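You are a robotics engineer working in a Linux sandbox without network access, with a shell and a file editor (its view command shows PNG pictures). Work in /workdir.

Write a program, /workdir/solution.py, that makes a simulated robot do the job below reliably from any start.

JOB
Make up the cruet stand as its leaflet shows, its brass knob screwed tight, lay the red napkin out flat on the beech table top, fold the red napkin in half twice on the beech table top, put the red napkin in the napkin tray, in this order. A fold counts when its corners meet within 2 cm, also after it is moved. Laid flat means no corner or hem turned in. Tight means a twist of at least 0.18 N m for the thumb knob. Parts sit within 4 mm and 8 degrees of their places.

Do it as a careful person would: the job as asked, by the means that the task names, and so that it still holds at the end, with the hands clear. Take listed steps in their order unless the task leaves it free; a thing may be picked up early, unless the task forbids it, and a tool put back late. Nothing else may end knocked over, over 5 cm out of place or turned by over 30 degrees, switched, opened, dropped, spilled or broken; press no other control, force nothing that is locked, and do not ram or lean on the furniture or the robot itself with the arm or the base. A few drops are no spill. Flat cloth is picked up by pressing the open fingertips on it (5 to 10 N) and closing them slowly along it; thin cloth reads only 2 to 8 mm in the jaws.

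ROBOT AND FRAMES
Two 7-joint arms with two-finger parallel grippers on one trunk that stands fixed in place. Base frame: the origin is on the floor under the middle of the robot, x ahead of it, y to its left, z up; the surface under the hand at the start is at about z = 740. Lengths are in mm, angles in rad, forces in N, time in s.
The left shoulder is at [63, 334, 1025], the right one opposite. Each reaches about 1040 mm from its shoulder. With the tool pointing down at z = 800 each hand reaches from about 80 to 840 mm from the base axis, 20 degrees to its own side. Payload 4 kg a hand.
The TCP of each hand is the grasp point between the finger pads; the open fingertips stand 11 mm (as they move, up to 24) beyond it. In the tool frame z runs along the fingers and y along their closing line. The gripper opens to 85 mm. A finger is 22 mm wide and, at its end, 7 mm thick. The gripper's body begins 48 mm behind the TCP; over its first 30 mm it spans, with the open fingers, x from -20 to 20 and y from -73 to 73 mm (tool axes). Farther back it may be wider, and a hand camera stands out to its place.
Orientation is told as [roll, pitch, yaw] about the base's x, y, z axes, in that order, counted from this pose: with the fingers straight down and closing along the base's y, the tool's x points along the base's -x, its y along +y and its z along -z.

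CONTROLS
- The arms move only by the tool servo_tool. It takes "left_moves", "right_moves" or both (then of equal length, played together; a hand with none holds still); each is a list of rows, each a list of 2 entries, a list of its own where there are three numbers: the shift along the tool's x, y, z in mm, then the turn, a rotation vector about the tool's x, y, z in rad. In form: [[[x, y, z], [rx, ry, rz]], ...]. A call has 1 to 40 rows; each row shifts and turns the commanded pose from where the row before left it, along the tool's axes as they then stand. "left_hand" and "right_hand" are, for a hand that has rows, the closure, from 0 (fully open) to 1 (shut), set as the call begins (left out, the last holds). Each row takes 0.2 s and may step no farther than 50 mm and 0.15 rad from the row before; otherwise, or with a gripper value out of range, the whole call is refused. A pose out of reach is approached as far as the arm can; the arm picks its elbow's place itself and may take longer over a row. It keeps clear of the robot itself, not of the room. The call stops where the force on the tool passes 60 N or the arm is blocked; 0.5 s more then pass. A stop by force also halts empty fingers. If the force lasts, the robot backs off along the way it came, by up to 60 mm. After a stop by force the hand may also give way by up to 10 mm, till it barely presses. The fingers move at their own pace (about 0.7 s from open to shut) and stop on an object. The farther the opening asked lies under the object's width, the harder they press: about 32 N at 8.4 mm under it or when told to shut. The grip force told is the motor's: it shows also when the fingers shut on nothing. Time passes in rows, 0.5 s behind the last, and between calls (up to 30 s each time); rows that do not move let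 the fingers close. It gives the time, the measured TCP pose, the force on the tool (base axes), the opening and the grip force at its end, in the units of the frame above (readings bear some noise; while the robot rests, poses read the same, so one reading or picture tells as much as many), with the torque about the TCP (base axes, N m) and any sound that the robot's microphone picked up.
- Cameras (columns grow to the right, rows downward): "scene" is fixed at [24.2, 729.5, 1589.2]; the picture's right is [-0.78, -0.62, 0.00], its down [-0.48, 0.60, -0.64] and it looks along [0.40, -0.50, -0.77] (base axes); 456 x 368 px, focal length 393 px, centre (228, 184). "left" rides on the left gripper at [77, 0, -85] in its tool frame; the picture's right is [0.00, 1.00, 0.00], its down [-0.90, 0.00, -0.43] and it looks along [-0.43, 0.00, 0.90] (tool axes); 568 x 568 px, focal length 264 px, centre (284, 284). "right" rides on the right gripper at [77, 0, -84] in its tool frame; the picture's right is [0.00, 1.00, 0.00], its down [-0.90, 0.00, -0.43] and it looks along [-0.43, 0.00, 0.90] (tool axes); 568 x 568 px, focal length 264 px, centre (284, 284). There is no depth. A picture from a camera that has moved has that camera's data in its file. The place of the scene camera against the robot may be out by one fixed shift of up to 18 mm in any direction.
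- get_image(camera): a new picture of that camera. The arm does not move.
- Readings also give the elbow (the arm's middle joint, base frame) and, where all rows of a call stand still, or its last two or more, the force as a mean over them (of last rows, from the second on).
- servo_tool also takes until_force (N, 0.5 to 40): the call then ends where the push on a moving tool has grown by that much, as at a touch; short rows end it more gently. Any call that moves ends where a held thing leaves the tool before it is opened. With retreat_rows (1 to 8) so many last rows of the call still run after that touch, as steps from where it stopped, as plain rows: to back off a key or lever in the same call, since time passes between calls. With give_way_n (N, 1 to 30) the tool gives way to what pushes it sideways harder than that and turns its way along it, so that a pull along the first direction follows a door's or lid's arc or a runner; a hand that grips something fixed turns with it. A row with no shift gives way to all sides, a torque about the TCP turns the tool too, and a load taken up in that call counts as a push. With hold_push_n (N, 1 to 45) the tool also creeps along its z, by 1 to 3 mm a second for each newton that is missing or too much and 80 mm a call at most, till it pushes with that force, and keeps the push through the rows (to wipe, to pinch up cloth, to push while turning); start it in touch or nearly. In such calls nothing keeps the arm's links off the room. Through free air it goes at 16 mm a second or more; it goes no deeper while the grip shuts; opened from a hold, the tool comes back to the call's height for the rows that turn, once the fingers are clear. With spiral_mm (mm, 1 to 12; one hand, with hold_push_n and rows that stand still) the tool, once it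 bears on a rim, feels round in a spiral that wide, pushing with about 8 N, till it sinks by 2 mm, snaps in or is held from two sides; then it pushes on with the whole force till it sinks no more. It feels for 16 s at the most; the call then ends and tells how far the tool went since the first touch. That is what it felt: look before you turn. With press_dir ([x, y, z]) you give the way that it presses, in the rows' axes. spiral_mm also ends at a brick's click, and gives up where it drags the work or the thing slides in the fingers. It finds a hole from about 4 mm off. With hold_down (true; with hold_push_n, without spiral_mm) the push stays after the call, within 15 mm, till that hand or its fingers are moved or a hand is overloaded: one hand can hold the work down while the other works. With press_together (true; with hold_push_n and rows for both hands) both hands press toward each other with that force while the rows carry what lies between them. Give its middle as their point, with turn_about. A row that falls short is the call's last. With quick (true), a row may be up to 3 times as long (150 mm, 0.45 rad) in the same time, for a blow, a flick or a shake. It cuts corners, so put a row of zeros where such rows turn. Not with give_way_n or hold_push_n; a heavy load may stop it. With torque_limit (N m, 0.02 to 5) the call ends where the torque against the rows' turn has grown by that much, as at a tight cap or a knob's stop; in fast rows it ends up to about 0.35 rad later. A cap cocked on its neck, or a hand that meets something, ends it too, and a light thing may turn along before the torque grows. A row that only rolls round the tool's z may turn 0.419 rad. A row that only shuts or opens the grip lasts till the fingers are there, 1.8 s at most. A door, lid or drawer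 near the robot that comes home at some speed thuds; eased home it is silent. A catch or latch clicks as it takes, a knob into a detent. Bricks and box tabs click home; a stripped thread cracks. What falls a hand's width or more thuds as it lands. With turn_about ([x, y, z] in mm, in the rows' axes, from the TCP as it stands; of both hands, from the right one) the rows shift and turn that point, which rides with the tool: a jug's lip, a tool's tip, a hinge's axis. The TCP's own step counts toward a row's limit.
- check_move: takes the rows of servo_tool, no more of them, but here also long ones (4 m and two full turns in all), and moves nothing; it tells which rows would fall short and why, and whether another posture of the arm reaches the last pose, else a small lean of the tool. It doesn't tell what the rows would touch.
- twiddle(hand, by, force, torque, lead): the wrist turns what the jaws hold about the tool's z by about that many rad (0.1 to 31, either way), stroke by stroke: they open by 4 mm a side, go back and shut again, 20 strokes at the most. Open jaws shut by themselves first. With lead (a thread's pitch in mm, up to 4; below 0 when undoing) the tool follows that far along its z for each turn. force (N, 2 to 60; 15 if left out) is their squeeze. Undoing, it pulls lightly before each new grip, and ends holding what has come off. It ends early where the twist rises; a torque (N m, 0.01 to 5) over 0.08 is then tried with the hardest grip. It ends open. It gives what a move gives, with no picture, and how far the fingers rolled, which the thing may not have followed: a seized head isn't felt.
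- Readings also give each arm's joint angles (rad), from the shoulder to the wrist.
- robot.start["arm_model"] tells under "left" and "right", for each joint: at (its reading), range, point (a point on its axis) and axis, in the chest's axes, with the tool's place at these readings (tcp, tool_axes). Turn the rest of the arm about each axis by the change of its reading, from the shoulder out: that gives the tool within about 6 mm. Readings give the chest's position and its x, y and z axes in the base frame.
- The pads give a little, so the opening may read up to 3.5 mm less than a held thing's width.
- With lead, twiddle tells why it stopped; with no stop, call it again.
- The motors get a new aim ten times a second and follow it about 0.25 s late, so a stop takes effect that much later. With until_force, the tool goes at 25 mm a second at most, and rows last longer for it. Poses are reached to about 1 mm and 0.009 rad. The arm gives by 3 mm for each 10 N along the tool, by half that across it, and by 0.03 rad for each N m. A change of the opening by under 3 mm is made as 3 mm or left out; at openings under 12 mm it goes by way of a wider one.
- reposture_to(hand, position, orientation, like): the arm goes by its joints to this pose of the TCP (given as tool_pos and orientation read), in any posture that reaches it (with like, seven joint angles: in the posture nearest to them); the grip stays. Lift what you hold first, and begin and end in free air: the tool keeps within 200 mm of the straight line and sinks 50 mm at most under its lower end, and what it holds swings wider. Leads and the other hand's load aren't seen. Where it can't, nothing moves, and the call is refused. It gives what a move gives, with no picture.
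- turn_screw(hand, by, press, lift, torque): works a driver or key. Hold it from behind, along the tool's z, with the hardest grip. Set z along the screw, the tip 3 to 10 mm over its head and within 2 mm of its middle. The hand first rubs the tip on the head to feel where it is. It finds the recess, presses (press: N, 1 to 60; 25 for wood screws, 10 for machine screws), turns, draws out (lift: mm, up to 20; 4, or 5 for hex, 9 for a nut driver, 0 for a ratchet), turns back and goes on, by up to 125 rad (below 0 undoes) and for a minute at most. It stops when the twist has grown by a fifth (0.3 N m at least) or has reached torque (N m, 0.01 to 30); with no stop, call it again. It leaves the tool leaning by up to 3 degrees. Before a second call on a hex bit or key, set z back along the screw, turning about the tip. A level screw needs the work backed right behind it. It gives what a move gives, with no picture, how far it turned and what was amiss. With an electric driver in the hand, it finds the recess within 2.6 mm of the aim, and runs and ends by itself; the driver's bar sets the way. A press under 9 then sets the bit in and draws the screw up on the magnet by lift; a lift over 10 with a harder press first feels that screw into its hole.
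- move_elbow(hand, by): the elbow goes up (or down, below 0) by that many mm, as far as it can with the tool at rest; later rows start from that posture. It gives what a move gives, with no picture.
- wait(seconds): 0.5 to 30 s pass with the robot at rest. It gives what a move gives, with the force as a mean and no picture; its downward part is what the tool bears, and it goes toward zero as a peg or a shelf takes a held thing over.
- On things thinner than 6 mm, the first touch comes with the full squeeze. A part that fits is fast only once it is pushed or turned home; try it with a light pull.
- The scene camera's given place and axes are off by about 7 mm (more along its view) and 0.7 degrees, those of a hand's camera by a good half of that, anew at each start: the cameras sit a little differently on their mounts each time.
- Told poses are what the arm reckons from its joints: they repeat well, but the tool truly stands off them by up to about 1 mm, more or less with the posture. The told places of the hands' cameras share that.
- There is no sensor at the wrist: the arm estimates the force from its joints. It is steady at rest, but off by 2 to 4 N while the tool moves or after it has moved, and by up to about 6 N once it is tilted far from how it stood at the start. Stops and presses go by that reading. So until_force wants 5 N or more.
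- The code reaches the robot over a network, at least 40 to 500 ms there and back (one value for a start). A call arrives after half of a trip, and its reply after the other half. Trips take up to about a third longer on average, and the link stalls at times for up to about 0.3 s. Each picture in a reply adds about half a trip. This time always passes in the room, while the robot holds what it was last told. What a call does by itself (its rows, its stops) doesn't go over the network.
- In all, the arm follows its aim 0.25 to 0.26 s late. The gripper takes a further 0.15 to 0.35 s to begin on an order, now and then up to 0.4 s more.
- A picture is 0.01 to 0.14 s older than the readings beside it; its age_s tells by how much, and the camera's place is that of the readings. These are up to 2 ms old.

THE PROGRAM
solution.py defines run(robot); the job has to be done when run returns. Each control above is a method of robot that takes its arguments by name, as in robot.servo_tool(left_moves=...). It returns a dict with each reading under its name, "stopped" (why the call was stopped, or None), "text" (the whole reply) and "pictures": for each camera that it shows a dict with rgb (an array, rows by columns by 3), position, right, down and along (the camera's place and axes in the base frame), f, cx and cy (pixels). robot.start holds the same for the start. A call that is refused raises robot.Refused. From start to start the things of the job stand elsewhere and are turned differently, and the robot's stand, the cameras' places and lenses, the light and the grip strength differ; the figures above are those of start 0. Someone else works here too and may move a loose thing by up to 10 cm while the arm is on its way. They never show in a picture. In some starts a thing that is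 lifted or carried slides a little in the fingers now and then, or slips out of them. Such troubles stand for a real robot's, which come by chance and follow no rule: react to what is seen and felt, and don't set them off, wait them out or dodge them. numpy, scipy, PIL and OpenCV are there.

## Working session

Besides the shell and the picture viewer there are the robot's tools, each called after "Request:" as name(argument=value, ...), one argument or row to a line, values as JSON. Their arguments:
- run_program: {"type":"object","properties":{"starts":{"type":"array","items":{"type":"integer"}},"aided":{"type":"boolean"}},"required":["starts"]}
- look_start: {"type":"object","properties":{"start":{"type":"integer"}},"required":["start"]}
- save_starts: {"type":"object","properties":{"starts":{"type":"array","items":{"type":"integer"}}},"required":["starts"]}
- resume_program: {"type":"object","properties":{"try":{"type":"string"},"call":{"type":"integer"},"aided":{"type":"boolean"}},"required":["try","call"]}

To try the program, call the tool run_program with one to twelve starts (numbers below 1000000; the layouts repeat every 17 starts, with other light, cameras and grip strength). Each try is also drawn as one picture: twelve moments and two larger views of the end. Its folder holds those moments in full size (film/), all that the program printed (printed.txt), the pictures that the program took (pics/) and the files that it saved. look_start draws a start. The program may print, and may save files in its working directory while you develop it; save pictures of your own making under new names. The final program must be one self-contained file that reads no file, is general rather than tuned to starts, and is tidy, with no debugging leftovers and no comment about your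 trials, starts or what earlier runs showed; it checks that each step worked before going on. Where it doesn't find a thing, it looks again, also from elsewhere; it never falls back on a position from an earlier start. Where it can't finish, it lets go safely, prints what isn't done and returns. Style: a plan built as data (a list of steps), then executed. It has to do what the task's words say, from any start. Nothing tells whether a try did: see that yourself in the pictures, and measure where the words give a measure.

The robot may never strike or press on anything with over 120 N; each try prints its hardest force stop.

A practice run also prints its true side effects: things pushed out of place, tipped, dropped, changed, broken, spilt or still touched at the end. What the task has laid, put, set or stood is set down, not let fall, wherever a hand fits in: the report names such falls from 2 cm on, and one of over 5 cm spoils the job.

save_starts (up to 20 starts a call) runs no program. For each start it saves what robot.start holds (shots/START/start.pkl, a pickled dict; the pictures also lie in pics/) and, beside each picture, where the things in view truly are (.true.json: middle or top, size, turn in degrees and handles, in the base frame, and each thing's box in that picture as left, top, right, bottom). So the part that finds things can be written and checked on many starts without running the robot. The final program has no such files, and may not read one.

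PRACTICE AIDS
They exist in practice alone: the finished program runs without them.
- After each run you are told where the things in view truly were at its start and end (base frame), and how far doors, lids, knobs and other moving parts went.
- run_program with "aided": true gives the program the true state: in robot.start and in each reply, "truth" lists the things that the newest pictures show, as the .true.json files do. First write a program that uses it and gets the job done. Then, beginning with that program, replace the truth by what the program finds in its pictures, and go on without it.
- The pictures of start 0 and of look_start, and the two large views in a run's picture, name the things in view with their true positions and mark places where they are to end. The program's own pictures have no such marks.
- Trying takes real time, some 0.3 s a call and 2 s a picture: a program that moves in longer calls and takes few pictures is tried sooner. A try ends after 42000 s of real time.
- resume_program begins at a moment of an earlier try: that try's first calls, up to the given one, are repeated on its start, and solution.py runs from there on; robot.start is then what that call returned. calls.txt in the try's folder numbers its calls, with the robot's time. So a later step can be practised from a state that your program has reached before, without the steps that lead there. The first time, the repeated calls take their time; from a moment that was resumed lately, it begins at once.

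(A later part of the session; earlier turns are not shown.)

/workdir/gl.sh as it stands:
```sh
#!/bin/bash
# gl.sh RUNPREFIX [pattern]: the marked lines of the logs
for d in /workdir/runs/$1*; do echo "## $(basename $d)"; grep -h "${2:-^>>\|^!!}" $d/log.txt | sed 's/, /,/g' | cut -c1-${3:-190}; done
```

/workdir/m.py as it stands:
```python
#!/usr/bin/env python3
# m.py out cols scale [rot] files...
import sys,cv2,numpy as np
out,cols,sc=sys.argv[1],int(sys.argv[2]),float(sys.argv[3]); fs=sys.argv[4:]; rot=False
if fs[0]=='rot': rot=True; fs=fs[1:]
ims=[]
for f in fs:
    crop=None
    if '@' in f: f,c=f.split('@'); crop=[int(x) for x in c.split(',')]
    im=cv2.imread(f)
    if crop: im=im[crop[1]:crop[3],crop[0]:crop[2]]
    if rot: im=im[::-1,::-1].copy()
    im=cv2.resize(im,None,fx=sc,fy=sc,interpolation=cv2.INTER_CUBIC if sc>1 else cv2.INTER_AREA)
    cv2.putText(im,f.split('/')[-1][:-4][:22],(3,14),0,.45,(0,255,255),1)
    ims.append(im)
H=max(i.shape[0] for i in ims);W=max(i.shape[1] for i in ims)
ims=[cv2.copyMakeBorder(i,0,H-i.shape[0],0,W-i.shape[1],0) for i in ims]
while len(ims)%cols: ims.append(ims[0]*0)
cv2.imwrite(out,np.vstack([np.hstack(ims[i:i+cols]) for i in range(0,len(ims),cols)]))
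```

```bash
cd /workdir; ./gl.sh "129" | grep -v same | sed 's/ tips//; s/>>  *//; s/,74[01]\]/]/g'; python3 m.py v/a.png 3 0.8 runs/129*/s0[345]*.png
```

```text
## 129_start4
pinched  #16 [[310,225],[333,-89],[622,-55],[618,205]] [([613,190,742],2.0),([624,-38,742],2.0)]
taut231  #21 [[441,223,793],[450,-84,813],[478,-56,1068],[482,193,1059]] [([480,191,1075],2.0),([481,-40,1074],2.0)]
pulled   #28 [[563,222,744],[528,-92,743],[382,-37,858],[388,191,860]] [([385,188,875],2.0),([385,-38,875],1.7)]
goals [556,221] [531,-92]
way      #32 [[564,221,744],[528,-92,743],[419,-36,838],[441,189,839]] [([439,187,855],2.0),([421,-40,855],1.7)]
way      #34 [[564,221,744],[528,-92,743],[465,-37,796],[489,185,797]] [([486,183,812],2.0),([468,-43,812],1.7)]
goals [568,224] [530,-91]
way      #38 03 [565,221,743] [-23,-37,18] 12 [528,-92,743] [-20,54,17] [([539,182,776],2.0),([511,-44,776],1.7)]
way      #40 03 [568,220,743] [-2,-36,6] 12 [528,-92,743] [4,52,5] [([562,181,765],2.0),([534,-46,764],1.7)]
way      #42 30 [558,190,742] [6,32,3] 21 [514,-35] [14,-57,2] [([550,179,749],2.0),([523,-40,750],1.7)]
laid     #44 30 [558,190,742] [6,32,2] 21 [515,-35] [13,-57,2] [([550,179,749],2.0),([523,-40,750],1.7)]
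unpinched #49 03 [564,225,742] [-4,0,0] 21 [521,-33] [7,-60,2] [([553,206,742],52.8),([520,-67,743],52.5)]
strip call 55 t 968.9 open 0.49 area 0.455 03 [565,225] [-3,-1,1] 21 [534,-33] [-5,-60,1]
size [323. 159.] 0.91
```

View /workdir/v/a.png

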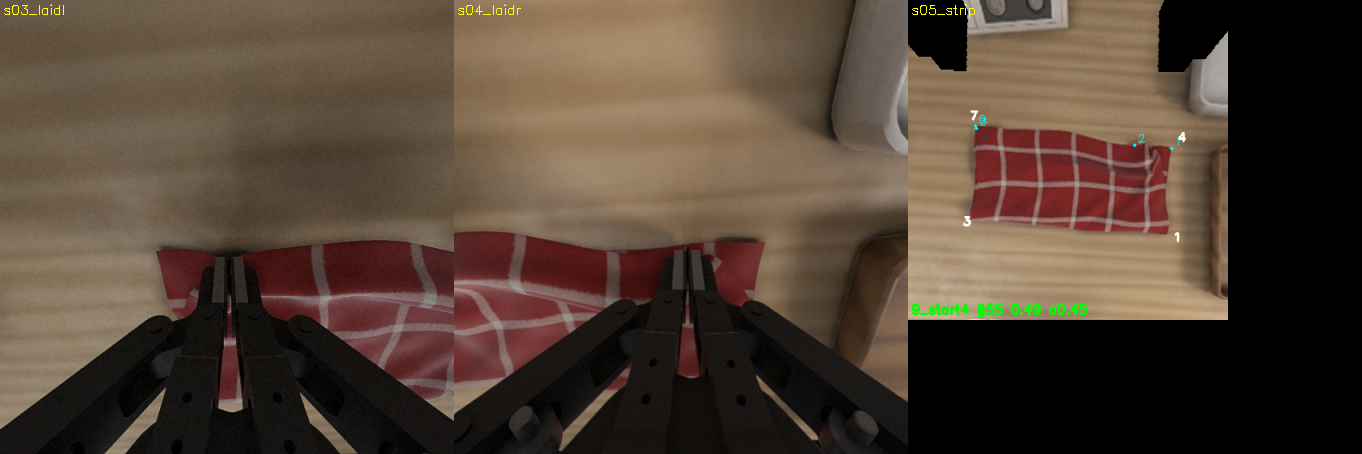

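```bash
cd /workdir; ls; ls src exp; wc -l src/*.py; cat mk.sh
```

```text
__pycache__
cal016.pkl
cm.sh
cr.sh
ds.py
dv.py
exp
f2.py
fm.sh
gl.sh
lg.sh
lib0.py
lib1.py
m.py
mk.sh
mm.sh
mont.py
pics
pv.py
runs
sh.sh
shots
solution.py
src
start0
truth.py
v
var.txt
exp:
boxes1.pkl
boxes13.pkl
boxes16.pkl
boxes4.pkl
boxes8.pkl
boxes9.pkl
c1.py
c2.py
c3.py
c4.py
c5.py
cl.py
common.py
dv2.py
e1.py
e10.py
e2.py
e3.py
e4.py
e5.py
e6.py
e7.py
e8.py
e9.py
f1.py
f2.py
fl.py
flip.py
full.py
g1.py
g10.py
g11.py
g12.py
g13.py
g14.py
g15.py
g2.py
g3.py
g4.py
g5.py
g6.py
g7.py
g8.py
g9.py
h1.py
h2.py
h3.py
h4.py
h5.py
h6.py
i1.py
i2.py
i3.py
i4.py
j1.py
j2.py
j3.py
j4.py
j5.py
j6.py
j7.py
j8.py
j9.py
k1.py
k2.py
k3.py
k4.py
k5.py
k6.py
k7.py
k8.py
l1.py
l2.py
nd.py
old_classical.txt
old_foldline.txt
old_g_hands2.txt
old_g_napkin.txt
old_h_napkin2.txt
old_halve.txt
old_hands2.txt
old_napkin2.txt
old_slay1.txt
old_slay2.txt
r.py
r1.py
t1.py
t2.py
t3.py
var.py

src:
a_core.py
b_vision.py
c_things.py
d_place.py
e_cruet.py
f_boxes.py
f_cloth.py
g_hands.py
h_napkin.py
y_plan.py
z_dev.py
   261 src/a_core.py
   220 src/b_vision.py
   378 src/c_things.py
    70 src/d_place.py
   497 src/e_cruet.py
    65 src/f_boxes.py
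   116 src/f_cloth.py
   214 src/g_hands.py
   301 src/h_napkin.py
    71 src/y_plan.py
    38 src/z_dev.py
  2231 total
#!/bin/bash
cd /workdir; (cat src/[a-y]_*.py src/z_dev.py; echo "S=${S:-0}"; cat "$@") > solution.py; python3 -m py_compile solution.py
```

```bash
cd /workdir; cat src/g_hands.py
```

```text
# ---------------------------------------------------------------- handling cloth

SIDES = {"left": 1, "right": -1}
AHEAD, LEFTWARD = np.eye(3)[:2]


def tips_at(point, axes, opening=0.0):
    """The pose that puts the fingertips at a point."""
    return np.asarray(point, float) - axes[:, 2] * tip_reach(opening), axes


def stance(anchors, outward, axes, inner, outer, height=0.0, tilt=0.0):
    """Poses and opening that put the pads so far outward of {hand: anchor}, the outer finger raised by a tilt."""
    opening, lean = outer - inner, turn(across(outward) * -tilt)
    offset = outward * (inner + opening / 2 * np.cos(tilt)) + UP * (height + (opening / 2 + 7) * abs(np.sin(tilt)))
    return {h: tips_at(point + offset, lean @ axes[h], opening) for h, point in anchors.items()}, opening


def crosswise(points, way):
    """The direction from the right hand's point to the left one's, and the one square to it that is nearest to `way`."""
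    line = unit(at(points["left"] - points["right"], 0))
    return line, across(line) * np.sign(across(line) @ way)


def facing(line, turns):
    """Tool axes for both hands on a line from the right one to the left, each turned from it by its own angle."""
    return {hand: down(bearing(line) + angle) for hand, angle in zip(HANDS, turns)}


ALONG, CAMERAS_IN, CAMERAS_OUT = (np.pi / 2, np.pi / 2), (0, np.pi), (np.pi, 0)


class ClothHands:
    """The ways in which the fingers take, carry and let go of cloth."""

    def __init__(self, place):
        self.place, self.body = place, place.body
        self.holding = ()

    def tips(self, hand):
        position, axes = self.body.pose(hand)
        return position + axes[:, 2] * tip_reach(self.body.width(hand))

    def reaching(self, hand, point, axes, opening=0.0):
        """The pose with the fingertips at a point, leaned as far as it takes to reach there."""
        axes = self.body.leaning(hand, tips_at(point, axes, opening)[0], axes, 0.985)
        return tips_at(point, axes, opening)

    def level_axes(self, hand, point, closing):
        """Tool axes that close along a level direction, leaned about it as far as it takes to reach a point."""
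        arm = self.body.arms[hand]
        outward = across(closing) * np.sign(across(closing) @ (point - arm.shoulder))
        leaned = [down(bearing(outward), lean) for lean in np.arange(0, 0.8, 0.04)]
        return next((axes for axes in leaned if arm.stretch(*tips_at(point + 50 * UP, axes)) < 0.98), leaned[-1])

    def empty(self, hands):
        return [hand for hand in hands if self.body.width(hand) < 0.8]

    def check_hold(self):
        for hand in self.empty(self.holding):
            raise Failed(f"the napkin is not in the {hand} hand")

    def lead(self, points, axes, step=20.0, **options):
        """Move the shut fingertips of one hand or both straight to {hand: point}, keeping hold of the cloth."""
        poses = {h: self.reaching(h, p, axes[h]) for h, p in points.items()}
        for _ in range(2):
            touched = self.body.move(poses, step, **options)
            self.check_hold()
            if touched or not self.body.now["stopped"]:
                break
        return touched

    def carry(self, middle, line, span, height, step=20.0, turns=ALONG, lean=np.zeros(3), **options):
        """Bring both hands onto a line, so high above the table."""
        points = {hand: at(middle + sign * span / 2 * line, TABLE + height) for hand, sign in SIDES.items()}
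        return self.lead(points, {h: turn(lean) @ axes for h, axes in facing(line, turns).items()}, step, **options)

    def tauten(self, middle, height, widest):
        """Draw the hands apart till the cloth between them is straight, and tell their distance."""
        span = 0.0
        for _ in range(3):
            touched = self.carry(middle, LEFTWARD, widest, height, 10, until_force=5)
            before, span = span, apart(*map(self.tips, HANDS))
            if not touched or span - before < 15:
                break
        DEV(self, f"taut{span:.0f}", 2)
        return span - 8

    def hover(self, poses, opening, cloth=None):
        """Bring the hands, from their own sides, to poses just above the cloth, if that still lies as it was seen."""
        body, middle = self.body, np.mean([p for p, _ in poses.values()], 0)
        for hand, (position, axes) in sorted(poses.items(), reverse=True):
            self.place.travel(hand, at(position + 50 * unit(position - middle), CLEAR), axes, opening=opening)
        body.move({h: self.reaching(h, at(p, TABLE + 70), r) for h, (p, r) in poses.items()}, opening=dict.fromkeys(poses, opening))
        if cloth and not cloth.shows_in(self.place.look(max(poses)), poses[max(poses)][0]):
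            raise Failed("the napkin is no longer where it was")
        body.move(poses, step=30)
        for hand, pose in poses.items():
            body.settle(hand, *pose, 1.0)

    def assume(self, poses, opening, step=45.0):
        self.body.move(poses, step, opening=dict.fromkeys(poses, opening))

    def bear(self, stances, force):
        """Press down on the cloth in the first stance, and keep pressing while the fingers go through the others."""
        body = self.body
        for (last, _), (poses, opening) in zip([stances[0], *stances], stances):
            rows = 7 if poses is last else 3
            body.play({h: [(at(p, body.aim[h][0][2] + min(p[2] - last[h][0][2], 0)), r)] * rows for h, (p, r) in poses.items()},
                      dict.fromkeys(poses, opening), hold_push_n=force)
            body.aim.update({hand: body.pose(hand) for hand in poses})
            DEV(self, f"w{opening:.0f}", 3)

    def squeeze(self, hands):
        """Fingers that met thin cloth may rest on it lightly: ease them and shut again till they press."""
        body = self.body
        for _ in range(3):
            light = [hand for hand in hands if body.now[hand + "_grip_force"] < 16]
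            for opening in (5, 0) if light else ():
                body.play({hand: [body.aim[hand]] for hand in light}, dict.fromkeys(light, opening))

    def pinch(self, cloth, points, closing, axes, opening=48):
        """Gather the cloth at {hand: point} between the fingertips; a hand that misses tries again farther in."""
        poses, _ = stance({h: p + 8 * UP for h, p in points.items()}, closing, axes, -opening / 2, opening / 2)
        self.hover(poses, opening, cloth)
        self.holding = tuple(points)
        for force in (6.5, 8, 10):
            self.bear([(poses, opening), (poses, 0)], force)
            self.squeeze(poses)
            poses = {h: (p + 7 * unit(at(cloth.middle - p, 0)), r) for h, (p, r) in poses.items() if self.empty([h])}
            if not poses:
                return
            log(">>   missed", *poses)
            self.rise(poses, 14)
            self.assume({h: (p + 6 * UP, r) for h, (p, r) in poses.items()}, opening)
            self.assume(poses, opening)
        raise Failed("the fingers do not get hold of the napkin")

    def unpinch(self, line):
        """Press the pinched corners on the table and open the fingers outward, which draws their ridges flat."""
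        poses, self.holding = dict(self.body.aim), ()
        DEV(self, "laid", 2)
        self.bear([({h: (p + SIDES[h] * opening / 2 * line, r) for h, (p, r) in poses.items()}, opening)
                   for opening in (0, 18, 36, 52)], 6)
        DEV(self, "unpinched", 2)
        self.rise(poses)

    def rise(self, hands, by=70):
        self.body.move({h: self.reaching(h, self.tips(h) + by * UP, self.body.aim[h][1], self.body.width(h)) for h in hands})

    def scoop(self, cloth, edges, outward, axes, layers, bite, force=7, drop=1.5):
        """Take all layers at {hand: point of an edge}: one finger pins them, the other pushes the edge into a ridge."""
        body, edges = self.body, {h: at(p, TABLE + 7 + 2 * layers) for h, p in edges.items()}
        stances = [stance(edges, outward, axes, -bite, w - bite, tilt=-drop / (w + 7))
                   for w in np.linspace(bite + 5, 22, round((bite - 10) / 8.5))]
        self.hover(*stances[0], cloth)
        self.bear(stances, force)
        poses, _ = stance({h: at(p, self.tips(h)[2] + 4) for h, p in edges.items()}, outward, axes, -bite, 22 - bite)
        for _ in range(2):
            body.move({h: (body.aim[h][0] + p - body.pose(h)[0], r) for h, (p, r) in poses.items()})
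        for opening in (13, 0):
            body.move({h: (body.aim[h][0] - 4.5 * outward, None) for h in poses}, 1.5, opening=dict.fromkeys(poses, opening))
        self.squeeze(poses)
        self.holding = tuple(edges)
        self.check_hold()
        DEV(self, "scooped")

    def stroke(self, pins, outward, axes, length=66):
        """From above, pin the cloth at {hand: point} with one finger and smooth it outward with the other."""
        stances = [stance(pins, outward, axes, 0, w, 2, 2.5 / (w + 7)) for w in np.linspace(10, length, 5)]
        self.assume(*stance(pins, outward, axes, 0, 10, 30))
        self.assume(*stances[0], 10)
        self.bear(stances, 6)
        self.rise(pins, 50)
        DEV(self, "stroked", 2)

    def release(self, ahead):
        """Open the fingers without pushing on the cloth behind them, and rise."""
        hands, self.holding = self.holding, ()
        self.assume(*stance({h: self.tips(h) for h in hands}, ahead, {h: self.body.aim[h][1] for h in hands}, -6, 34))
        self.rise(hands, 80)

    def unroll(self, ahead, level):
        """Let go of a scooped edge: nudge its ridge over, and smooth it flat."""
        held, axes = {h: at(self.tips(h), level) for h in self.holding}, {h: self.body.aim[h][1] for h in self.holding}
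        self.holding = ()
        for inner, height, step in ((-6, 5, 4), (10, 5, 4), (10, 32, 10)):
            self.assume(*stance(held, ahead, axes, inner, inner + 40, height), step)
        self.stroke({h: p - 16 * ahead for h, p in held.items()}, ahead, axes)

    def slip_out(self, ahead, level):
        """Open the upper fingers of leaning hands, draw the lower ones from under the cloth, and brush its edge down."""
        held, axes = {h: self.tips(h) for h in self.holding}, {h: self.body.aim[h][1] for h in self.holding}
        upper, self.holding = {h: r[:, 1] * np.sign(r[2, 1]) for h, r in axes.items()}, ()
        for opening, by in ((16, 0), (32, 0), (50, 0), (50, 20)):
            self.assume({h: tips_at(held[h] + upper[h] * opening / 2 + by * ahead, axes[h], opening) for h in held},
                        opening, 5 if by else 45)
        DEV(self, "opened", 2)
        upright = {h: down(bearing(r[:, 1]) - np.pi / 2) for h, r in axes.items()}
        for inner, height in ((-16, 10), (0, 7), (20, 5), (40, 4), (46, 70)):
            poses, _ = stance({h: at(p, level) for h, p in held.items()}, ahead, upright, inner, inner + 50, height)
            self.assume(poses, 50, 5 if height < 20 else 20)

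    def part(self):
        """Raise both hands off the cloth and draw each to its own side."""
        body = self.body
        here = {hand: body.aim[hand][0] for hand in HANDS}
        if apart(*here.values()) < 330:
            away = unit(at(here["left"] - here["right"], 0))
            for rise, spread in ((CLEAR + 20, 20 * away), (CLEAR + 60, 40 * away + [0, 110, 0])):
                goals = {h: at(here[h] + s * spread, max(here[h][2], rise)) for h, s in SIDES.items()}
                body.move({h: (p, body.leaning(h, p, body.aim[h][1], 0.985)) for h, p in goals.items()})
```

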